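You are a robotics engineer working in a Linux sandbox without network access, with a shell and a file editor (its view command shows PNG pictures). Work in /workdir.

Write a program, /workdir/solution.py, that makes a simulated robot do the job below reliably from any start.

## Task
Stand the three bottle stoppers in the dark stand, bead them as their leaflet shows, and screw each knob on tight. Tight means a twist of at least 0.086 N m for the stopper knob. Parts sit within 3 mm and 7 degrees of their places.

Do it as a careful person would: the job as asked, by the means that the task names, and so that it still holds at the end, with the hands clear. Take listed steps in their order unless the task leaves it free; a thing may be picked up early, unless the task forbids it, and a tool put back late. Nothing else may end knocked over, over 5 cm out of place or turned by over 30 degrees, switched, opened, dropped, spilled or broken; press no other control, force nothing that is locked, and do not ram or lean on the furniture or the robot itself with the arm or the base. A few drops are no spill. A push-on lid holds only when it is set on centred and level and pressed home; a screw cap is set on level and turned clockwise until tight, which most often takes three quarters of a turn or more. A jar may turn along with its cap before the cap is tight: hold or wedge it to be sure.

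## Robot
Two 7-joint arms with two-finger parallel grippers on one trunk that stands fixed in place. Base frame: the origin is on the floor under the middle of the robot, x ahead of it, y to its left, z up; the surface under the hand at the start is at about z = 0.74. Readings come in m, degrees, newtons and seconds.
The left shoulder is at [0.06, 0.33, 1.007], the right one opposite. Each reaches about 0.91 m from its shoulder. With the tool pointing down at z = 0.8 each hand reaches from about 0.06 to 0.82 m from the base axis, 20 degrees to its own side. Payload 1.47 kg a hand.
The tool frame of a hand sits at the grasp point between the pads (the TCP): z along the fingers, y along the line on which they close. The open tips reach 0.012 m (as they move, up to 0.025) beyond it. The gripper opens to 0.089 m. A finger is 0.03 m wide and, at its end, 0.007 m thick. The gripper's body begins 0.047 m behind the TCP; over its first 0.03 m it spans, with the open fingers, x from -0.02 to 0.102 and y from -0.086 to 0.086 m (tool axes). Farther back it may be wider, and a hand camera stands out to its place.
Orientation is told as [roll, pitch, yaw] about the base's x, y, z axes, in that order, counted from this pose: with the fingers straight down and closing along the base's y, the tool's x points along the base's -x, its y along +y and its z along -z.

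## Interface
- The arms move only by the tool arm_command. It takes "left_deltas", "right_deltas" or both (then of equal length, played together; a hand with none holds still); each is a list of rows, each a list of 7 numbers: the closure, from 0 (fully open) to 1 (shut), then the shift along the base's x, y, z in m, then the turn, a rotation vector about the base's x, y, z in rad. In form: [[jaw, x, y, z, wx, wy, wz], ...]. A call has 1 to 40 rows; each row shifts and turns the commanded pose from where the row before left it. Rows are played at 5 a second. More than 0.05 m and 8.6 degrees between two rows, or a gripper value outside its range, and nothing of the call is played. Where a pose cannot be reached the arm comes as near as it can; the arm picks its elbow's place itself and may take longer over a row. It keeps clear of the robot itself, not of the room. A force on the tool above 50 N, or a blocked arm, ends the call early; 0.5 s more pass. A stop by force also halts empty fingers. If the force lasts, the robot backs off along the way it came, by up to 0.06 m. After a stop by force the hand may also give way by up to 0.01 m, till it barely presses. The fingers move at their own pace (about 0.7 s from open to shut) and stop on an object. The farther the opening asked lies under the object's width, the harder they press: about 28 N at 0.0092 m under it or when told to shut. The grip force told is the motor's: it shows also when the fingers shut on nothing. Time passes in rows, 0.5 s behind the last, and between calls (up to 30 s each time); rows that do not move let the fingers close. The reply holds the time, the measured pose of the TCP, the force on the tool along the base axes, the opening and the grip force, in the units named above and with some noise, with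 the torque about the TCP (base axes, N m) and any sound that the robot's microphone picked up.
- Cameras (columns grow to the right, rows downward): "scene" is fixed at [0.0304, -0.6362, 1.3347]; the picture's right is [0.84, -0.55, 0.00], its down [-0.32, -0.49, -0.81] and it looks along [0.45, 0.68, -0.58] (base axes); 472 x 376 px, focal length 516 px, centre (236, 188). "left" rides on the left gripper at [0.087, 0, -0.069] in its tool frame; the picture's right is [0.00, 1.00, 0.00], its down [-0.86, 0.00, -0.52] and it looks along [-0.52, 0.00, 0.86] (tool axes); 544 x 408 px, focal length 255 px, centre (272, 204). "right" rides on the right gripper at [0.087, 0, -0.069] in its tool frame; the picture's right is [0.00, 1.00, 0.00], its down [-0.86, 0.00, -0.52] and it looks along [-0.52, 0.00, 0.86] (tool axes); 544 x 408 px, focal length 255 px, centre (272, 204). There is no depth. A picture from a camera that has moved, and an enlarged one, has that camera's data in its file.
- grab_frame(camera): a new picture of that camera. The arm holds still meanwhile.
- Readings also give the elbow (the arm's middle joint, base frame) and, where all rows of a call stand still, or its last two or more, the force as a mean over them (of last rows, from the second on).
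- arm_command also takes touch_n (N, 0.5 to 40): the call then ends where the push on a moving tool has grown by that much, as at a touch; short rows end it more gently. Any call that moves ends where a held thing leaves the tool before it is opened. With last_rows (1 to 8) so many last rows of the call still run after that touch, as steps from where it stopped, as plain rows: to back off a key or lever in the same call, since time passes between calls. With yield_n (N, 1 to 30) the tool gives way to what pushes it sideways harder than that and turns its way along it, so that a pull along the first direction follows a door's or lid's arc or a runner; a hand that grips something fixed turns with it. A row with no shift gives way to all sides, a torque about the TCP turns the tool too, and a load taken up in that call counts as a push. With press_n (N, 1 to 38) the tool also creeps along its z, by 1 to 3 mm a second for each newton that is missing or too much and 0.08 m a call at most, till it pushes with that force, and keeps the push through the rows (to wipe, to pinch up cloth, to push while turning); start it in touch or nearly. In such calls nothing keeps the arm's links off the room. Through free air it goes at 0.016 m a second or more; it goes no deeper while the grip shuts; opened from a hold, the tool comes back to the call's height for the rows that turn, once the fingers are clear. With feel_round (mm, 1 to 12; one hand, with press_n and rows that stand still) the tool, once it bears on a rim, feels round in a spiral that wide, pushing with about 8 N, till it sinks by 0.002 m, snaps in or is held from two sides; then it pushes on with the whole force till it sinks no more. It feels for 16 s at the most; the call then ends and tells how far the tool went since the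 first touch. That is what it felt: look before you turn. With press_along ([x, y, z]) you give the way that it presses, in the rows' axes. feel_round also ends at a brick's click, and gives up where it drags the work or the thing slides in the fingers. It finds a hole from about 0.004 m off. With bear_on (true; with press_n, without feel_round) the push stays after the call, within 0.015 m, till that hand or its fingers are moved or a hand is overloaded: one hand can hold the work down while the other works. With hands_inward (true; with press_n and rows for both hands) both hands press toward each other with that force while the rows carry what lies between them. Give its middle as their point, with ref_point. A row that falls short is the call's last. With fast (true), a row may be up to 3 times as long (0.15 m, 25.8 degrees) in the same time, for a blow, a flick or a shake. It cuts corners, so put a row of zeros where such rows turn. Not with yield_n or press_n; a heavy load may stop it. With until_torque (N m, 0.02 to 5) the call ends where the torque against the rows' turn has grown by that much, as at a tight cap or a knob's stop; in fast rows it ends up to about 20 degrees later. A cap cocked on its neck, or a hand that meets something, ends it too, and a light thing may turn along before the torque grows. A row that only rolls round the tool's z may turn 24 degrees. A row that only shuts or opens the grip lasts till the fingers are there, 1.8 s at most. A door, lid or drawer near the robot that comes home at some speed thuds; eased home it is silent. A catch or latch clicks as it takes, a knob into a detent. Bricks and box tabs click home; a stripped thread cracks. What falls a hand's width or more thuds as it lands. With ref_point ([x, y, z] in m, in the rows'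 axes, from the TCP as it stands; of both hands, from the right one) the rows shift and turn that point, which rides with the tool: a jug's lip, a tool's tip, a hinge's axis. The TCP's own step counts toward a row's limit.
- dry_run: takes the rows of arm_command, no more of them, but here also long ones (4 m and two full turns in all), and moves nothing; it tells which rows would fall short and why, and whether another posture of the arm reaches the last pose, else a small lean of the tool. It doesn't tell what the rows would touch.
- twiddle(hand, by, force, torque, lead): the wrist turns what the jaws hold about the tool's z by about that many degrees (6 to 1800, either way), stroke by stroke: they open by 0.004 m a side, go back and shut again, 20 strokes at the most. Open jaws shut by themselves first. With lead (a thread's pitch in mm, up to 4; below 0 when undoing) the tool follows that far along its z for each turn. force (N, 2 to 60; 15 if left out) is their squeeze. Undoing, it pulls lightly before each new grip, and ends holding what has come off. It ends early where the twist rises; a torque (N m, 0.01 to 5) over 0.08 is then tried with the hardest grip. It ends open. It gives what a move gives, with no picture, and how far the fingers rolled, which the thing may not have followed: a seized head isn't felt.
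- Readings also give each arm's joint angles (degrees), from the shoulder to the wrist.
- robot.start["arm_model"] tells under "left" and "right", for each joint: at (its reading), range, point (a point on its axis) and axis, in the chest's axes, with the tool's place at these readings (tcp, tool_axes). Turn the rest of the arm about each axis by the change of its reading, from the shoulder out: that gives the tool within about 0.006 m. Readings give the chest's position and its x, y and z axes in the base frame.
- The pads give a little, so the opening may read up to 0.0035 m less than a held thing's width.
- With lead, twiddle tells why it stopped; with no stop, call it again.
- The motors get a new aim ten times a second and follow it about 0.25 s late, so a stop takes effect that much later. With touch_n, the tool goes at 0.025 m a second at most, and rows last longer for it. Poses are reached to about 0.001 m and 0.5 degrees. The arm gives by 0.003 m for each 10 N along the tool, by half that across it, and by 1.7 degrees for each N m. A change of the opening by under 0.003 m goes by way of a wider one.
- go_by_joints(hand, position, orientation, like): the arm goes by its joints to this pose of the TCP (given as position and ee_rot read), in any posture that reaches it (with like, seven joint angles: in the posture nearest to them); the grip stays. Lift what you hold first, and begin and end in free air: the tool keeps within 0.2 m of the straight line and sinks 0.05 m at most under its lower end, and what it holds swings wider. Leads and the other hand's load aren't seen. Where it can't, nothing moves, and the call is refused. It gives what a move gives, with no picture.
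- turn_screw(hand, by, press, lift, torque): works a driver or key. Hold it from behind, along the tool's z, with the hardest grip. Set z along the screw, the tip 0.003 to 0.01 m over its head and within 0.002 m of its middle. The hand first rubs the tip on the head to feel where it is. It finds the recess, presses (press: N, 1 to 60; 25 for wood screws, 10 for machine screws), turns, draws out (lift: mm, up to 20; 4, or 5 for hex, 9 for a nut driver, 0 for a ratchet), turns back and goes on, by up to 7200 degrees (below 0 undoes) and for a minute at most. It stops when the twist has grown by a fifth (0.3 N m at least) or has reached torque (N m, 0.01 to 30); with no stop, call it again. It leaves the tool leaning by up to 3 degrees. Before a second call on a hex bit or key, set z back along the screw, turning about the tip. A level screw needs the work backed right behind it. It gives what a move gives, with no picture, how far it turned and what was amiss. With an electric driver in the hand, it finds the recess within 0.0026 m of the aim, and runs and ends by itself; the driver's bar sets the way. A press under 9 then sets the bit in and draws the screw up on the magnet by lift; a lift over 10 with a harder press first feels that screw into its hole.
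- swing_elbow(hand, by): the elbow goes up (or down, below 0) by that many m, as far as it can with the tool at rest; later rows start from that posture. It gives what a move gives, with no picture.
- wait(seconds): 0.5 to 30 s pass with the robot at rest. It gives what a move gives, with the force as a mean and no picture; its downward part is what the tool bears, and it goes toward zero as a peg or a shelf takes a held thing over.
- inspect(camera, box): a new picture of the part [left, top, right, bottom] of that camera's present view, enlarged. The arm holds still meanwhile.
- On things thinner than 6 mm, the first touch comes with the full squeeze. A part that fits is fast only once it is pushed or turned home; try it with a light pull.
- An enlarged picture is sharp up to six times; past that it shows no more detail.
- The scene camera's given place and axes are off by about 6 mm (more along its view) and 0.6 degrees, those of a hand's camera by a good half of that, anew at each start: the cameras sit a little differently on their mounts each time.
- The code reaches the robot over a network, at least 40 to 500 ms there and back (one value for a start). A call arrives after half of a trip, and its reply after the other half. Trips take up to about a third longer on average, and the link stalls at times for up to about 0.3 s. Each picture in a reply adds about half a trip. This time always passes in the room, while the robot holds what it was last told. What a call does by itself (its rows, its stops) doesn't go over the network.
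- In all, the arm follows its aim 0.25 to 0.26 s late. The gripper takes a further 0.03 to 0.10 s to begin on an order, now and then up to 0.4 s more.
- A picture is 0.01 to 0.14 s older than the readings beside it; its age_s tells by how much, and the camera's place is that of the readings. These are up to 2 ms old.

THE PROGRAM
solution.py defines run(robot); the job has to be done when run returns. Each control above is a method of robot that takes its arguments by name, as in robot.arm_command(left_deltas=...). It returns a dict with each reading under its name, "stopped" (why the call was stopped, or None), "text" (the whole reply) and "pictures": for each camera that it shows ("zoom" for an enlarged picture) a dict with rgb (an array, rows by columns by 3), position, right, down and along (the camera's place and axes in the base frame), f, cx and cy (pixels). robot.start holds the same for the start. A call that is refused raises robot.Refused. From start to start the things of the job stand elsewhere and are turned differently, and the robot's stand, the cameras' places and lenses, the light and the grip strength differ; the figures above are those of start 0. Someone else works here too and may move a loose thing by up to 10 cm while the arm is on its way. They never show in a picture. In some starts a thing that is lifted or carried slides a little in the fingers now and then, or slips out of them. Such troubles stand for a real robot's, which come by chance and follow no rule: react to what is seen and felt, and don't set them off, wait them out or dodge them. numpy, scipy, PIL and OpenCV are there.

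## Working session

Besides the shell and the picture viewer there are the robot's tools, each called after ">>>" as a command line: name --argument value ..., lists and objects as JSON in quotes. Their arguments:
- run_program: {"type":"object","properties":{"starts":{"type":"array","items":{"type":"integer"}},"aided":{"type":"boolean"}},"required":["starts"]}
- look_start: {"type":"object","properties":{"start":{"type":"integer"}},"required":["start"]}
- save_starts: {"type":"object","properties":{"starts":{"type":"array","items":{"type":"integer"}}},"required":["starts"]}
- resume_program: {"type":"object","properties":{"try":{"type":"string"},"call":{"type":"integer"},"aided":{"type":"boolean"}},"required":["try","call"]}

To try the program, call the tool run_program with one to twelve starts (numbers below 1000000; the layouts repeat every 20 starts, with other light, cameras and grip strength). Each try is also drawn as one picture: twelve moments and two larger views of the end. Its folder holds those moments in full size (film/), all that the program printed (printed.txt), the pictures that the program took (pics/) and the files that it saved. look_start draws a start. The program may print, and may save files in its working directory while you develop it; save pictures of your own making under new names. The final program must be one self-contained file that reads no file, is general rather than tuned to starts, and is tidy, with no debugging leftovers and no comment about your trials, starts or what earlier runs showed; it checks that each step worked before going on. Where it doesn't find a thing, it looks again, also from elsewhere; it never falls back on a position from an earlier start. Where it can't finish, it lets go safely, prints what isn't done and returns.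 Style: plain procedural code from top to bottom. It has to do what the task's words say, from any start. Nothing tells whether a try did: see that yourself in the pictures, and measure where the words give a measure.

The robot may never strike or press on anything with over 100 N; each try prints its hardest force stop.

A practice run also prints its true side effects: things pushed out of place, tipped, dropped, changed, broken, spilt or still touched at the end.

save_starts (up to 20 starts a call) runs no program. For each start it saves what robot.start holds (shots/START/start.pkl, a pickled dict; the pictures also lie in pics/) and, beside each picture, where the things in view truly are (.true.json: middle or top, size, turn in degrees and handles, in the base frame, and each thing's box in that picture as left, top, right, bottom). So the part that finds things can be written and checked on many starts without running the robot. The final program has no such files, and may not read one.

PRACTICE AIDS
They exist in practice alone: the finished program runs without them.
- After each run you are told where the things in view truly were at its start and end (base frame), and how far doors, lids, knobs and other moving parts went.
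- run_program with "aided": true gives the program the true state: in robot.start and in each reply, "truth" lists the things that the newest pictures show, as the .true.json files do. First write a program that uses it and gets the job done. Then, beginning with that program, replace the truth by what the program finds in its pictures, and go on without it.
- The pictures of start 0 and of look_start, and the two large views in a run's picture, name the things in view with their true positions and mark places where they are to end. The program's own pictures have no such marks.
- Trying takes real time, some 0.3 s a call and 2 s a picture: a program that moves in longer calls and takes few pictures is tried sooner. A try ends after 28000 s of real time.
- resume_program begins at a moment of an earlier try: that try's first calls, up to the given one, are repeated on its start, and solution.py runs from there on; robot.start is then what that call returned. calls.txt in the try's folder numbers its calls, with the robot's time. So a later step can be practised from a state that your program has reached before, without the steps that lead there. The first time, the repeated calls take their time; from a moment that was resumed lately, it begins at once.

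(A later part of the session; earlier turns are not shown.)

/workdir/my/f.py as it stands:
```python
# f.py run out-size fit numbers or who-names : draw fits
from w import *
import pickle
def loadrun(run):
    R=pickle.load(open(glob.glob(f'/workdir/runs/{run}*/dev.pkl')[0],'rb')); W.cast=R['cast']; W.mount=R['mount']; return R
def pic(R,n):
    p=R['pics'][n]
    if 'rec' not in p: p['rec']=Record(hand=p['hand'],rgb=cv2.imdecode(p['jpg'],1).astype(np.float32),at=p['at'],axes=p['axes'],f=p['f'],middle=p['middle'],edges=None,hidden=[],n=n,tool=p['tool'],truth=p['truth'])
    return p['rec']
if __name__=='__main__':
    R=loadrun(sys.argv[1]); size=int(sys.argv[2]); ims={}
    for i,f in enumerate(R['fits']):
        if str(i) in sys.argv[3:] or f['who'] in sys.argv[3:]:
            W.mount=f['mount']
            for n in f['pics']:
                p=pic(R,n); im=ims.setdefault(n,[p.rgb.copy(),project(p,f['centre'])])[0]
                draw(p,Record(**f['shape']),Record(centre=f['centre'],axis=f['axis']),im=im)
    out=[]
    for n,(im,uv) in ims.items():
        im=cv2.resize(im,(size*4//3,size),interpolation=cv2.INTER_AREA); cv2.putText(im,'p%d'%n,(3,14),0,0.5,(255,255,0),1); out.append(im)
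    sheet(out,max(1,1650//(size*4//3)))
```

```bash
cd /workdir && cat src/70_job.py; cat mk.sh; cat my/inj1.py; cat my/dev.py
```

```text
# ---------------------------------------------------------------- the steps of the job

def rod_grips(hand, stopper):
    """The ways in which a hand might grip a stopper's rod and then hold it upright, as arrays, with their costs."""
    tipped = lean("stopper", stopper.axis)
    turns = (range(0, 360, 10), (0, 10, 20)) if tipped < 7 else ([bearing(stopper.axis)], tipped - np.arange(20, 61, 5))
    yaw, pitch, along, aside = combinations(*turns, (0.031, 0.041, 0.051), (0, -0.008, 0.008))
    frames, spot, point = axes(yaw, pitch), np.outer(along, stopper.axis), np.outer(aside, [1, 0, 0]) + 0.015 * UP
    place = stopper.centre + spot - apply(frames, point)
    map_room(stopper)
    cost = crowding(clearance(hand_balls(0, 0.014), place, frames), 0.01) + strain(hand, place + 0.085 * UP, yaw, pitch)
    cost += 0.2 * np.abs(pitch - tipped) + 400 * (along - 0.031 + np.abs(aside))
    return Record(cost=cost, yaw=yaw, pitch=pitch, place=place, spot=spot, point=point)


def draw_stopper(stopper):
    """Take up a stopper by its rod, and return the hand that has it."""
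    ends = (seat(W.stand, stopper.number), stopper.centre)
    hand = min(HANDS, key=lambda hand: rod_grips(hand, stopper).cost.min() + 2 * W.arm[hand].parked
               + W.failures * W.random.uniform() + 10 * cdist(ends, [W.shoulder[hand]]).max())
    make_way(hand)
    find_stopper(hand, stopper)
    ways = rod_grips(hand, stopper)
    set_fingers(hand, 0.014)
    best = go_to_best(hand, ways.cost, ways.place, ways.yaw, ways.pitch, -0.055 * UP)
    grip(hand, stopper, 0.0038, ways.point[best], ways.spot[best], 0.055)
    shift(hand, 0.025 * UP, 0.01)
    return hand


def refit_held_stopper(hand, picture):
    """See how far the held stopper has slid along its rod and swung between the pads."""
    arm, held = W.arm[hand], W.arm[hand].held
    place, frame = tool(hand)
    pivot, slack = place + frame @ held.point, np.array([0.002, 0.001, 0.021])
    found = [best_on_grid(CONE_AND_HEAD, [picture], pivot + 0.05 * swung[:, 2], -swung[:, 2], slack, swung, 0)
             for swung in axes(arm.yaw, np.arange(-45, 46, 1.5))]
    found = [fit(CONE_AND_HEAD, [picture], pose.centre, [pose.axis], [0.001, 0.001, 0.002], [0, 2, 0], axes(arm.yaw))
             for pose in by_score(found)[:5]]
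    seen = by_score(found)[0]
    if seen.score > SURE["stopper"] / 4:
        held.centre, held.axis = (seen.centre - place) @ frame, seen.axis @ frame


def over_hole(hand, home):
    """Hold the stopper upright above its home, however it has shifted in the fingers. Returns a picture of both."""
    held, yaws = W.arm[hand].held, np.arange(0, 360, 10)
    for _ in range(3):
        pitch, centre = np.degrees(np.arctan2(held.axis[0], -held.axis[2])), held.centre
        frames = axes(yaws, pitch)
        places = home - frames @ held.centre
        cost = crowding(clearance(hand_balls(0, 0.014), places, frames), 0.015)
        go_to_best(hand, cost, places, yaws, pitch, -0.075 * UP)
        picture = snap_at(hand, [home, home + 0.05 * UP], 0.04)
        refit_held_stopper(hand, picture)
        if np.linalg.norm(held.centre - centre) < 0.007 and lean("stopper", tool(hand)[1] @ held.axis) < 6:
            break
    return picture


def sink_stopper(hand, block):
    """Stand the held stopper in its hole of the stand or the holder."""
    held = W.arm[hand].held
    stopper = held.thing
    home = seat(block, stopper.number)
    picture = over_hole(hand, home)
    mouth = locate("hole", HOLE, picture, home * [1, 1, 0] + (block.top - 0.0008) * UP, UP, [0.007, 0.007, 0])
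    settle(hand, mouth + 0.009 * UP, held.centre - 0.059 * held.axis)
    shift(hand, -0.045 * UP, 0.005, touch_n=5) or shift(hand, -0.014 * UP, 0.0015, touch_n=4)
    place, frame = tool(hand)
    if (place + frame @ held.centre)[2] > HEAD_TOP + 0.015:
        shift(hand, 0.06 * UP, 0.01)
        raise Trouble("it does not go into the hole")
    stopper.centre, stopper.axis, stopper.placed = mouth * [1, 1, 0] + HEAD_TOP * UP, UP, block is W.stand
    W.things.append(stopper)
    let_go(hand, 0.055)


def stand_stopper(stopper):
    """Move a stopper to the stand, and see that it stands there."""
    if W.failures and not carrier(stopper):
        seek_stopper(stopper)
    if not stopper.placed:
        hand = carrier(stopper) or draw_stopper(stopper)
        sink_stopper(hand, W.stand)
        find_stopper(hand, stopper)


def refit_held_part(hand, picture):
    """See whether the held part has shifted or swung between the pads."""
    held = W.arm[hand].held
    place, frame = tool(hand)
    seen = fit(SHAPE[held.thing.kind], [picture], place + frame @ held.centre, [frame @ held.axis],
               [0.004, 0.001, 0], [0, 2, 0], axes(W.arm[hand].yaw))
    if seen.score > SURE[held.thing.kind] / 2:
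        held.centre, held.axis = (seen.centre - place) @ frame, seen.axis @ frame


def over_rod(hand, stopper, wish=None):
    """Bring the held part above a stopper's rod."""
    arm, held = W.arm[hand], W.arm[hand].held
    map_room(stopper)
    yaws = np.arange(0, 360, 10)
    frames = axes(yaws, arm.pitch)
    places = plumb(stopper, release_height(held.thing.kind, stopper)) - frames @ held.centre
    cost = crowding(clearance(hand_balls(held.width, held.width + 0.01), places, frames), 0.015)
    cost += 3 * np.abs(heading(yaws) @ heading(W.stand.yaw)) ** 8
    if wish is not None:
        cost += 0.1 * np.abs(wrist_yaw(hand, places, yaws) - wish)
    hover = ROD_TIP + 0.018 + SHAPE[held.thing.kind].height / 2
    go_to_best(hand, cost, places, yaws, arm.pitch, (release_height(held.thing.kind, stopper) - hover) * UP)


def release_height(kind, stopper):
    """The height of a part's middle when the hand has led it down the rod."""
    return max(stack_top(stopper) + SHAPE[kind].height / 2 + 0.002, ROD_TIP - 0.028)


def find_tip(hand, stopper, depth):
    """Lower the held part until the rod's tip is this deep in its hole; after misses, try in a widening spiral."""
    arm, held = W.arm[hand], W.arm[hand].held
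    shape = SHAPE[held.thing.kind]
    for misses in range(16):
        picture = snap_at(hand, [arm.place + arm.axes @ held.centre, plumb(stopper, stack_top(stopper))], 0.021)
        refit_held_part(hand, picture)
        stopper.centre = locate("stopper", upper_end(stopper), picture, stopper.centre, UP, [0.008, 0.008, 0])
        mouth = held.centre - shape.height / 2 * held.axis
        nudge = 0.0005 * np.sqrt(max(misses - 1, 0)) * heading(arm.yaw + 137.5 * (misses - 1))
        settle(hand, plumb(stopper, ROD_TIP + 0.007) + nudge, mouth)
        if shift(hand, -(depth + 0.011) * UP, 0.001, touch_n=3):
            press_down(hand, 5)
        place, frame = tool(hand)
        sunk = ROD_TIP - (place + frame @ mouth)[2]
        if sunk > depth:
            return

        # One picture cannot tell how far the part has slid up or down in the fingers; its touch on the tip does.
        if not 0 < sunk < 0.0012:
            held.centre = held.centre + np.clip(sunk, -0.005, 0.005) * UP @ frame
        shift(hand, (0.018 + max(sunk, 0)) * UP, 0.01)
    raise Trouble("it does not go onto the rod")


def on_rod(hand, stopper, kind):
    """Whether the next part, of this kind, is seen on a stopper. Three views decide where there is any doubt."""
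    thread = 0.003 * (kind == "knob")
    centre = plumb(stopper, stack_top(stopper) + SHAPE[kind].height / 2 + thread)
    map_room(stopper)
    pictures = [look(hand, centre, 0.03, 45)]
    if not W.failures and fit(SHAPE[kind], pictures, centre, [UP], [0.002, 0.002, thread]).score > 0.6 * SURE[kind]:
        return True
    yaw = W.arm[hand].yaw
    pictures += [look(hand, centre, 0.03, 45, yaw + turn) for turn in (100, -100)]
    return fit(SHAPE[kind], pictures, centre, [UP], [0.005, 0.005, thread + 0.001]).score > 0.4 * SURE[kind]


def thread_bead(stopper, kind):
    """Put the next bead on a stopper, unless a try that seemed to fail has left it there."""
    if not (W.failures and on_rod(nearer_hand(stopper), stopper, kind)):
        hand = fetch(kind, stopper)
        held = W.arm[hand].held
        over_rod(hand, stopper)
        find_tip(hand, stopper, 0.009)
        place, frame = tool(hand)
        shift(hand, min(release_height(kind, stopper) - (place + frame @ held.centre)[2], 0) * UP, 0.004, touch_n=4)
        let_go(hand, CRUISE - tool(hand)[0][2])
        if not on_rod(hand, stopper, kind):
            raise Trouble("it has not stayed on the rod")
    stopper.beads.append(kind)


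def head_holds(hand, stopper):
    """Poses in which a hand grips a stopper's head, below the beads and from its own side, and their costs."""
    map_room(stopper)
    sides, pitches = combinations(range(-20, 151, 5), (-55, -60, -65))
    yaws = -SIDE[hand] * sides
    frames = axes(yaws, pitches)

    # The lowest corners of the fingers rest on the stand, and their sloping ends reach a little past
    # the middle of the head. Flatter fingers do that without meeting a bead that is wider than the head.
    wide_bead = max(SHAPE[kind].radius for kind in PATTERNS[stopper.number]) > SHAPE["stopper"].radius
    short = 0.0104 / np.tan(np.radians(-pitches)) - (0.0017 if wide_bead else 0.0035)
    places = plumb(stopper, STAND.top + 0.0012) - heading(yaws) * short[:, None] - frames @ [PAD, 0, TIP_REACH]
    balls = hand_balls(0.024, 0.04)
    clear = np.minimum(clearance(balls, places, frames), clearance(balls, places - 0.04 * frames[..., 2], frames))
    cost = crowding(clear, 0.012) + 0.04 * np.abs(sides - 80)
    cost += 0.7 * (pitches + 65) if wide_bead else -0.2 * (pitches + 55)
    return cost, places, yaws, pitches


def serving_cost(hand, kind, stopper):
    """The cost of putting a part on a stopper with this hand; for a knob, the other hand must hold the stopper."""
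    cost = strain(hand, plumb(stopper, CRUISE), wrist_middle(hand, stopper.centre), 0)
    if kind == "knob":
        holds, *poses = head_holds(OTHER[hand], stopper)
        cost = cost + (holds + strain(OTHER[hand], *poses)).min()
    return float(cost)


def hold_head(hand, stopper):
    """Grip a stopper by its head, so that it cannot turn."""
    arm = W.arm[hand]
    set_fingers(hand, 0.04)
    find_stopper(hand, stopper)
    cost, places, yaws, pitches = head_holds(hand, stopper)
    best = go_to_best(hand, cost, places, yaws, pitches, 0.04 * axes(yaws, pitches)[..., 2])
    target, along = places[best] + 0.003 * UP, arm.axes[:, 2]
    settle(hand, target - 0.04 * along, np.zeros(3))
    shift(hand, 0.04 * along, 0.005, touch_n=3)
    settle(hand, target, np.zeros(3), touch_n=3)
    shift(hand, -0.007 * UP, 0.0007, touch_n=1.5)
    for _ in range(4):
        set_fingers(hand, 0)
        spare = opening(hand) - 2 * SHAPE["stopper"].radius
        if -0.0018 < spare < 0.0007:
            return
        set_fingers(hand, 0.04)
        shift(hand, -np.sign(spare) * 0.0018 * heading(arm.yaw))
    raise Trouble("the other hand does not get hold of the head")


def stroke(hand, stopper):
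    """The yaws at which a clockwise stroke of the wrist over this stopper begins and ends."""
    return wrist_middle(hand, stopper.centre) + np.array([135, -135])


def roll(hand, to_yaw, step, **options):
    """Turn the hand about its own axis. Returns why it was stopped, or None."""
    arm = W.arm[hand]
    count = max(1, int(np.ceil(abs(to_yaw - arm.yaw) / step)))
    turn = -arm.axes[:, 2] * np.radians(to_yaw - arm.yaw) / count
    return play(hand, [[arm.jaw, 0, 0, 0, *turn.tolist()]] * count, **options)


def start_thread(hand, stopper):
    """Set the held knob on the rod's tip and turn it, and try by a light pull that the thread holds it."""
    arm, held = W.arm[hand], W.arm[hand].held
    first, last = stroke(hand, stopper)
    over_rod(hand, stopper, first)
    find_tip(hand, stopper, 0.0023)
    middle = arm.place + arm.axes @ held.centre
    poses = [(middle - axes(yaw) @ held.centre, yaw, 0) for yaw in np.linspace(arm.yaw, last, 36)[1:]]
    play(hand, rows_to(hand, poses, 0.04, 8.4)[::2], until_torque=0.1)
    if not shift(hand, 0.009 * UP, 0.0007, touch_n=3):
        raise Trouble("the thread did not catch")
    stopper.capped = True
    let_go(hand, 0.03)


def find_knob(hand, stopper):
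    """Look from two sides at the knob on a stopper, and return its middle."""
    place = plumb(stopper, KNOB_SEATED + 0.002)
    yaws = sorted(stroke(hand, stopper), key=lambda yaw: abs(yaw - W.arm[hand].yaw))
    pictures = [look(hand, place, 0.028, 30, yaw) for yaw in yaws]
    seen = fit(SHAPE["knob"], pictures, place, [UP], 0.004)
    if seen.score < SURE["knob"] / 2:
        raise Trouble("the knob is not on the rod")
    return seen.centre


def turn_knob(hand, stopper, place, slowly):
    """Grip the knob, turn it by one stroke and let go. Returns whether the twist ended the stroke."""
    arm, width = W.arm[hand], 2 * SHAPE["knob"].radius
    first, last = stroke(hand, stopper)
    if arm.yaw < last + 90:
        roll(hand, first, 23)
    go(hand, (arm.place, arm.yaw, 0))
    settle(hand, place, np.zeros(3))
    set_fingers(hand, 0)
    if abs(opening(hand) - width) > 0.003:
        raise Trouble("the fingers miss the knob")
    if slowly:
        stopped = roll(hand, arm.yaw - 88, 4, until_torque=TIGHT)
    else:
        stopped = roll(hand, last, 23, until_torque=TIGHT / 2)
    set_fingers(hand, width + 0.009)
    if abs(opening(OTHER[hand]) - 2 * SHAPE["stopper"].radius) > 0.003:
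        raise Trouble("the other hand has lost the head")
    return "torque" in (stopped or "")


def tighten(hand, stopper):
    """Turn the knob briskly while it runs free, then slowly until it has stood the full twist twice running."""
    set_fingers(hand, 2 * SHAPE["knob"].radius + 0.009)
    place = find_knob(hand, stopper) * [1, 1, 0] + (KNOB_SEATED - 0.0045 + TIP_REACH) * UP
    go(hand, (place + 0.03 * UP, stroke(hand, stopper)[0], 0))
    settle(hand, place + 0.03 * UP, np.zeros(3))
    if shift(hand, -0.028 * UP, 0.005, touch_n=4):
        raise Trouble("the fingers do not pass the knob")
    strokes = []
    for _ in range(18):
        slowly = any(resisted for _, resisted in strokes[-2:])
        strokes.append((slowly, turn_knob(hand, stopper, place, slowly)))
        if strokes[-2:] == [(True, True)] * 2:
            shift(hand, 0.03 * UP, 0.01)
            return
    raise Trouble("the knob does not get tight")


def screw_knob(stopper):
    """Screw a knob onto a stopper with one hand while the other holds the stopper."""
    if W.failures:
        stopper.capped = on_rod(nearer_hand(stopper), stopper, "knob")
    if stopper.capped:
        hand = min(HANDS, key=lambda hand: serving_cost(hand, "knob", stopper))
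    else:
        hand = fetch("knob", stopper)
    park(hand)
    hold_head(OTHER[hand], stopper)
    if not stopper.capped:
        start_thread(hand, stopper)
    tighten(hand, stopper)
    if find_knob(hand, stopper)[2] > KNOB_SEATED + 0.002:
        raise Trouble("the knob has not come down onto the beads")
    withdraw()


def prepare():
    """Find everything and calibrate both hand cameras."""
    for hand in reversed(HANDS):
        take_rest_posture(hand)
    pictures = overviews()
    for hand in HANDS:
        measure_cast(hand, [picture for picture in pictures if picture.hand == hand])
    survey(pictures)
    for hand in HANDS:
        calibrate(hand, pictures)
    survey(pictures)


def withdraw():
    """Park both hands, last one that holds a stopper's head. They keep what they carry and let go of all else."""
    for hand in sorted(HANDS, key=lambda hand: -W.arm[hand].pitch):
        arm = W.arm[hand]
        if arm.pitch < -50 and not arm.held:
            set_fingers(hand, 0.04)
            shift(hand, 0.004 * UP - 0.045 * arm.axes[:, 2], 0.01)
        elif arm.jaw == 1 and not arm.held:
            set_fingers(hand, opening(hand) + 0.01)
        park(hand)


def put_down(kinds):
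    """Put down what the hands carry, if it is of these kinds: a stopper in the holder, a part on the mat."""
    for hand, arm in W.arm.items():
        if arm.held and arm.held.thing.kind in kinds:
            if arm.held.thing.kind == "stopper":
                sink_stopper(hand, W.holder)
            else:
                set_down(hand, arm.held.pitch)
            park(hand)


def attempt(name, step, *arguments):
    """Do a step; after a failure, look at everything anew and try again. Returns whether it is done."""
    for W.failures in range(5):
        try:
            if W.failures:
                withdraw()
                survey(overviews())
                put_down(PARTS)
            step(*arguments)
            return True
        except (Trouble, W.robot.Refused) as trouble:
            print(f"{name}: {trouble}")
    return False


def finish():
    withdraw()
    put_down(SHAPE)


def begin(robot):
    """Set up what is known before the first look."""
    start = robot.start
    W.robot, W.now, W.random = robot, dict(start), np.random.default_rng(0)
    W.shoulder, W.arm, W.view, W.mount, W.cast = {}, {}, {}, {}, {}
    for hand in HANDS:
        shot = start["pictures"][hand]
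        W.view[hand] = Record(size=np.array(shot["rgb"].shape[1::-1]), f=shot["f"])
        W.mount[hand], W.cast[hand] = np.zeros(6), np.zeros(2)
        W.shoulder[hand] = np.add(start["arm_model"][hand]["point"][0], start["chest position"])
        W.arm[hand] = Record(jaw=0, yaw=wrist_middle(hand, tool(hand)[0]), held=None, parked=False)
        command(hand, *tool(hand))
    W.room = np.full((len(LEVELS), *MAP_SIZE), 200, np.float16)
    W.stand, W.holder = Record(**vars(STAND), yaw=90), Record(**vars(HOLDER), yaw=90)
    W.stoppers = [Record(kind="stopper", number=number, axis=UP, beads=[], placed=False, capped=False)
                  for number in range(len(PATTERNS))]


def run(robot):
    begin(robot)
    steps = [("finding the things", prepare)]
    for stopper in W.stoppers:
        steps.append((f"standing stopper {stopper.number + 1}", stand_stopper, stopper))
    for layer in itertools.zip_longest(*PATTERNS):
        for stopper, kind in zip(W.stoppers, layer):
            if kind:
                steps.append((f"{kind} bead on stopper {stopper.number + 1}", thread_bead, stopper, kind))
    for stopper in W.stoppers:
        steps.append((f"knob on stopper {stopper.number + 1}", screw_knob, stopper))

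    for done, step in enumerate(steps):
        if not attempt(*step):
            print("Not done:", ", ".join(name for name, *_ in steps[done:]))
            attempt("letting go", finish)
            return
#!/bin/bash
# mk.sh [extra python line]: development build
cd /workdir; cat src/*.py my/dev.py > solution.py; [ -n "$1" ] && echo "$1" >> solution.py; python -m pyflakes solution.py 2>/dev/null | head; python -c "import solution"
ONLY = ['finding', 'standing', 'blue', 'orange', 'green', 'red b']
_DONE = set()
def _rng(): return np.random.default_rng(int(W.now['time'] * 1000) + int(W.stand.centre[0] * 1e5))
_grip0, _sink0, _over0, _attempt2 = grip, sink_stopper, over_rod, attempt
def grip(hand, thing, width, point, spot, lift):
    if thing.kind == 'stopper' and thing.number == 0 and 'slide' not in _DONE:
        _DONE.add('slide'); rng = _rng(); arm = W.arm[hand]; slide = rng.uniform(0.01, 0.03); swing = rng.uniform(-30, 15)
        L('INJECT slide %.3f swing %d' % (slide, swing)); yaw, pitch = arm.yaw, arm.pitch
        p = arm.place + arm.axes @ point + slide * UP
        go(hand, (p - axes(yaw, pitch + swing) @ point, yaw, pitch + swing))
        _grip0(hand, thing, width, point, spot + slide * UP, lift); shift(hand, 0.02 * UP)
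        arm.held.axis = UP @ axes(yaw, pitch); arm.held.centre = point - 0.031 * arm.held.axis
        return
    return _grip0(hand, thing, width, point, spot, lift)
def sink_stopper(hand, block):
    arm = W.arm[hand]; stopper = arm.held.thing
    if stopper.number == 0 or stopper.number in _DONE: return _sink0(hand, block)
    _DONE.add(stopper.number); rng = _rng()
    way = (seat(W.stand, stopper.number) - stopper.centre) * [1, 1, 0]
    part = rng.uniform(0.15, 0.95); n = max(2, int(np.linalg.norm(way) / 0.04) + 1); k = max(1, round(part * n * 2))
    arm.held = None; arm.jaw = 0.8
    play(hand, [[1, *(way / n / 2), 0, 0, 0]] * (k - 1) + [[0.8, *(way / n / 2), 0, 0, 0]]); shift(hand, 0.05 * UP)
    raise Trouble('INJECT drop')
def over_rod(hand, stopper, wish=None):
    arm = W.arm[hand]; held = arm.held; kind = held.thing.kind
    if kind in _DONE: return _over0(hand, stopper, wish)
    _DONE.add(kind); rng = _rng()
    if kind in ('orange', 'red'):
        _over0(hand, stopper, wish); shift(hand, rng.uniform(0.003, 0.02) * heading(rng.uniform(0, 360)) + 0.005 * UP)
        set_fingers(hand, 0.04); raise Trouble('INJECT bead drop')
    block = W.stand if kind == 'green' else W.holder
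    spot = block.centre + rng.choice([-0.5, 0.5]) * block.spacing * heading(block.yaw) + rng.choice([-1, 1]) * block.width * 0.28 * heading(block.yaw + 90)
    spot[2] = block.top + SHAPE[kind].height / 2 + 0.003
    map_room(); yaws = np.arange(0, 360, 10); fr = axes(yaws, arm.pitch); pl = spot - fr @ held.centre
    go_to_best(hand, crowding(clearance(hand_balls(held.width, held.width + 0.01), pl, fr), 0.015), pl, yaws, arm.pitch, -0.03 * UP)
    shift(hand, -0.03 * UP, 0.004, touch_n=3); let_go(hand, 0.04); raise Trouble('INJECT on top')
def attempt(name, step, *a):
    r = _attempt2(name, step, *a)
    if not r: print('FAILED', name)
    return r or name.startswith(('blue', 'orange', 'green', 'red b', 'standing stopper 3'))


# ---- development wrapper (never part of the final program)
import resource, pickle, time as _time, traceback as _tb
np.set_printoptions(precision=1, suppress=True, linewidth=200)
_T0 = _time.time(); _LOG = open('log.txt', 'w'); _FITS = []; _PICS = []; _TRUTH = {}
def L(*a):
    print('%6.1f' % W.now.get('time', 0), *a, *(['real %d' % (_time.time() - _T0)] if a[0] == '==' else []), file=_LOG, flush=True)
_snap, _fit, _run, _attempt, _play, _best, _survey, _calibrate = snap, fit, run, attempt, play, go_to_best, survey, calibrate
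def snap(hand, box):
    p = _snap(hand, box); p.n = len(_PICS)
    _PICS.append(dict(hand=hand, jpg=cv2.imencode('.png', p.rgb.astype(np.uint8))[1], at=p.at, axes=p.axes, f=p.f, middle=p.middle, tool=tool(hand), who=sys._getframe(2).f_code.co_name + '/' + sys._getframe(3).f_code.co_name, truth=W.robot.last.get('truth'), time=W.now['time']))
    return p
import sys
def _name(shape):
    return next((k for k, v in {**SHAPE, 'hole': HOLE, 'whole': CONE_AND_HEAD}.items() if v is shape), 'rod')
def fit(shape, pictures, centre, ways, slack, tilt=0.0, frame=np.eye(3)):
    r = _fit(shape, pictures, centre, ways, slack, tilt, frame)
    who = sys._getframe(1).f_code.co_name
    if who == 'locate': who = sys._getframe(2).f_code.co_name
    _FITS.append(dict(who=who, name=_name(shape), shape=dict(vars(shape)), pics=[p.n for p in pictures], centre0=np.array(centre), axis0=np.array(ways[0]), slack=slack, tilt=tilt, frame=frame, centre=r.centre.copy(), axis=r.axis.copy(), score=r.score, mount=dict(W.mount)))
    if who not in ('calibrate', 'refit_held_stopper', '<listcomp>') and len(ways) not in (13, 25):
        tr = [np.array(t['centre']) + (_name(shape) in ('stopper', 'rod', 'whole')) * -0.001 * UP for t in _PICS[pictures[-1].n]['truth'] or [] if 'dark' not in t['name']]
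        e = min((r.centre - t for t in tr), key=np.linalg.norm, default=None)
        L('  fit#%d' % (len(_FITS) - 1), who, _name(shape), 'p%d' % pictures[-1].n, '%.2f' % r.score, 'moved', (r.centre - centre) * 1000, 'lean %d' % lean('knob', r.axis), *(['err', e * 1000] if e is not None and np.linalg.norm(e) < 0.015 else []))
    return r
def play(hand, rows, **options):
    r = _play(hand, rows, **options)
    if r: L('  stop', sys._getframe(2).f_code.co_name, options, r[11:30], 'z %.4f' % tool(hand)[0][2], 'F', W.now[hand + '_force'], *(['T', W.now[hand + '_wrist_torque'][2], W.now[OTHER[hand] + '_wrist_torque'][2], 'open', opening(hand), opening(OTHER[hand]), 'grip', W.now[hand + '_gripper_force']] if 'until_torque' in options else []))
    return r
def go_to_best(hand, cost, places, yaws, pitches, approach=np.zeros(3)):
    b = _best(hand, cost, places, yaws, pitches, approach); a = W.arm[hand]; who = sys._getframe(1).f_code.co_name
    if who != 'look' or cost[b] > 8: L('  at', who, hand, np.round(a.place * 1000), 'yaw %d pitch %d cost %.1f' % (a.yaw, round(a.pitch), cost[b]), 'off', (tool(hand)[0] - a.place) * 1000, 'J', np.round(W.now[hand + '_joint angles']).astype(int))
    return b
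_refit = refit_held_stopper
def refit_held_stopper(hand, picture):
    _refit(hand, picture); h = W.arm[hand].held; place, frame = tool(hand); c = place + frame @ h.centre
    tr = min((t for t in _PICS[picture.n]['truth'] or [] if 'bottle' in t['name']), key=lambda t: np.linalg.norm(t['centre'] - c), default=None)
    L('  held p%d' % picture.n, h.centre * 1000, 'lean %.1f' % lean('stopper', frame @ h.axis), *(['err', (c + 0.001 * UP - tr['centre']) @ frame * 1000, tr['tilt']] if tr else []))
_press = press_down
def press_down(hand, force):
    _press(hand, force); L('  pressed z %.4f' % tool(hand)[0][2])
def survey(pictures):
    _survey(pictures); L('survey stand', W.stand.centre[:2] * 1000, round(W.stand.yaw), 'holder', W.holder.centre[:2] * 1000, ' '.join('%s%.2f(%d,%d)' % (p.kind[:2], p.score, *(p.centre[:2] * 1000)) for p in W.things if p.kind != 'stopper'))
def calibrate(hand, pictures):
    _calibrate(hand, pictures); L('calib', hand, W.mount[hand] * 1000, W.stand.centre * 1000, round(W.stand.yaw, 1))
def attempt(name, step, *a):
    if STOP_AT and name.startswith(STOP_AT): raise KeyboardInterrupt
    if ONLY and not any(w in name for w in ONLY): return True
    L('==', name, 'MB', resource.getrusage(0).ru_maxrss // 1024)
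    def logged(*a):
        try: return step(*a)
        except Trouble as t:
            L('!! ', name, t, [f.name for f in _tb.extract_tb(t.__traceback__)][2:]); raise
    return _attempt(name, logged, *a)
class _Robot:
    def __init__(s, r): s.r = r; s.start = r.start; s.Refused = r.Refused; s.last = {}; s.n = 0
    def __getattr__(s, k):
        def call(**kw):
            if W.now.get('time', 0) > 2300: L('!! too long'); raise KeyboardInterrupt
            try: s.last = r = getattr(s.r, k)(**kw); s.n += 1
            except s.Refused as e: L('  REFUSED', k, kw if k == 'go_by_joints' else '', e, W.now['left_joint angles'], W.now['right_joint angles'], W.now['left_elbow'], W.now['right_elbow']); raise
            for line in r['text'].split('\n'):
                if any(w in line for w in ('thud', 'crack', 'click', 'heard', 'sound')): L('  SOUND', line[:100])
            return r
        return call
STOP_AT = ONLY = None
def run(robot):
    t0 = _time.time()
    try: _run(_Robot(robot))
    except KeyboardInterrupt: pass
    except Exception:
        print(_tb.format_exc()[-900:])
    print('time', W.now['time'], 'calls', W.robot.n, 'real %d' % (_time.time() - t0), 'MB', resource.getrusage(0).ru_maxrss // 1024)
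    pickle.dump(dict(pics=_PICS, fits=_FITS, cast=W.cast, mount=W.mount), open('dev.pkl', 'wb'))
```

```bash
cd /workdir && cp -r src src_bak_1345 && cat my/n16.py; echo -----; cat my/g.py; echo -----; cat my/ed.py; echo ----; cat my/n14.py | head -60
```

```text
from n15 import *
rng=np.random.default_rng(0); T=[]
for r in sorted(glob.glob('../runs/028*/dev.pkl')):
    R=loadrun(r.split('/')[2]); ps=[pic(R,i) for i in range(8)]; W.failures=0; res=[]
    W.stand, W.holder = Record(**vars(STAND), yaw=90), Record(**vars(HOLDER), yaw=90)
    W.stoppers=[Record(kind="stopper", number=n, axis=UP, beads=[], placed=False, capped=False) for n in range(3)]; survey(ps)
    for number in range(3):
        s=W.stoppers[number]; map_room(s); n=0
        for _ in range(400):
            a=heading(rng.uniform(0,360))*np.sin(np.radians(77))+UP*np.cos(np.radians(77)); u=rng.uniform()
            c=(u*seat(W.stand,number)+(1-u)*seat(W.holder,number)+rng.normal(0,0.035,3))*[1,1,0]+0.7555*UP
            if room_at(c+np.outer([-0.057,-0.04,-0.025,-0.007,0.02,0.04,0.06],a)+0.004*UP).__sub__([0.001,0.005,0.008,0.012,0.002,0.002,0.002]).min()<0: continue
            turn,p,along,aside,deep=combinations((0,180),PITCHES,(0.021,0.031,0.041,0.051),(0,-0.008,0.008),(0.015,0.021))
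            yaw=bearing(a)+turn; fr=axes(yaw,p); place=c+np.outer(along,a)-apply(fr,np.c_[aside,0*aside,deep]); ih=a@fr; sink=np.degrees(np.arctan2(ih[:,0],-ih[:,2]))
            st=np.isfinite(np.minimum(*[strain(h,place+0.085*UP,yaw,p) for h in HANDS]))
            head=((c-0.007*a-place)[:,None]@fr)[:,0]; st&=cdist(head,hand_balls(0,0.014)[:,:3]).min(1)>0.0145
            ok=(clearance(hand_balls(0,0.014),place,fr)>0.001)&st; ok2=(clearance(hand_balls(0,0.009),place,fr)>0.001)&st
            d=(turn==0)&(sink>-61)
            res.append([(ok&d&(deep<0.02)&(along>0.03)).any(),(ok&d&(along>0.03)).any(),(ok&(turn==0)&(along>0.03)).any(),(ok&(turn==0)).any(),(ok&(along>0.03)).any(),ok.any(),(ok2&(turn==0)).any(),ok2.any()]); n+=1
            if n==12: break
        s.centre=seat(W.stand,number)
    print(r[8:20],len(res),np.mean(res,0)); T+=res
print(np.mean(T,0))
-----
from w import *
import w as _w, json, os, pickle
W.shoulder={'left':np.array([0.06,0.33,1.007]),'right':np.array([0.06,-0.33,1.007])}
def pics(run):
    out=[]
    for p in sorted(glob.glob(f'/workdir/runs/{run}/pics/*_zoom.png'),key=lambda p:int(os.path.basename(p).split('_')[0])):
        j=json.load(open(p[:-3]+'json')); A=np.array([j['right'],j['down'],j['along']]).T; fr=A@CAMERA_AXES.T
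        out.append(Record(hand=None,file=p,at=np.array(j['position']),axes=A,f=j['f'],middle=np.array([j['cx'],j['cy']])-0.5,edges=None,hidden=[],tool=(np.array(j['position'])-fr@CAMERA_AT,fr)))
    return out
def ld(p,hand):
    p.hand=hand; p.rgb=cv2.imread(p.file)[...,::-1].astype(np.float32); return p
def setup(run):
    ps=pics(run); c=f'cal_{run}.pkl'
    if os.path.exists(c): W.mount,W.cast=pickle.load(open(c,'rb')); return ps
    for i in range(16): ld(ps[i],HANDS[i//4%2])
    W.mount={h:np.zeros(6) for h in HANDS}; W.cast={}; W.stand=Record(**vars(STAND),yaw=90)
    for h in HANDS: measure_cast(h,[p for p in ps[:8] if p.hand==h])
    map_mat(ps[:8]); find_block(ps[:8],W.stand); it=iter(ps[8:16]); _w.look=lambda *a: next(it); _w.park=lambda h: None
    for h in HANDS: calibrate(h,ps[:8])
    pickle.dump((W.mount,W.cast),open(c,'wb')); return ps
-----
def sub(p,old,new):
    p='/workdir/'+p; s=open(p).read(); assert s.count(old)==1,(p,old,s.count(old)); open(p,'w').write(s.replace(old,new))
def cut(p,a,b,new):
    p='/workdir/'+p; s=open(p).read(); i=s.index(a); j=s.index(b,i) if b else len(s); open(p,'w').write(s[:i]+new+s[j:])
----
from f import *
W.shoulder={'left':np.array([0.06,0.33,1.007]),'right':np.array([0.06,-0.33,1.007])}
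W.arm={h:Record(held=None) for h in HANDS}; W.failures=1; out=[]; cases=[]
for r in (160,162,165,167,169):
    R=loadrun('032_start%d'%r); last=None
    for f in R['fits']:
        if f['who']!='find_fallen_stopper' or f['score']<0.064: continue
        if last is not None and np.linalg.norm(last-f['centre'])<0.01: continue
        number=1 if last is None else 2; last=f['centre']
        ov=[i for i in range(f['pics'][0]) if R['pics'][i]['at'][2]>1.12][-16:-8]
        W.stand, W.holder = Record(**vars(STAND), yaw=90), Record(**vars(HOLDER), yaw=90)
        W.stoppers=[Record(kind="stopper", number=n, axis=UP, beads=[], placed=n<number, capped=False) for n in range(3)]
        survey([pic(R,i) for i in ov]); s=W.stoppers[number]; s.centre,s.axis=f['centre']+0.02*f['axis'],f['axis']
        spine = s.centre + np.outer(np.linspace(-0.06, 0.06, 25), s.axis)
        W.things = [t for t in W.things if t.kind not in GREY or cdist([t.centre[:2]], spine[:, :2]).min() > 0.011]
        print(r,number,'%.2f'%f['score'],s.centre*1000,'lean %d bearing %d'%(lean('stopper',s.axis),bearing(s.axis)),[rod_grips(h,s).cost.min().round(1) for h in HANDS])
        cases.append(dict(r=r,number=number,things=[vars(t) for t in W.things],stand=vars(W.stand),holder=vars(W.holder),ground=W.ground,mat=vars(W.mat)))
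        p=pic(R,f['pics'][1]); im=draw(p,Record(**f['shape']),Record(centre=f['centre'],axis=f['axis'])); cv2.putText(im,f'{r} {number}',(3,20),0,0.7,(255,255,0),2); out.append(cv2.resize(im,(400,300)))
pickle.dump(cases,open('cases.pkl','wb')); sheet(out,4)
```

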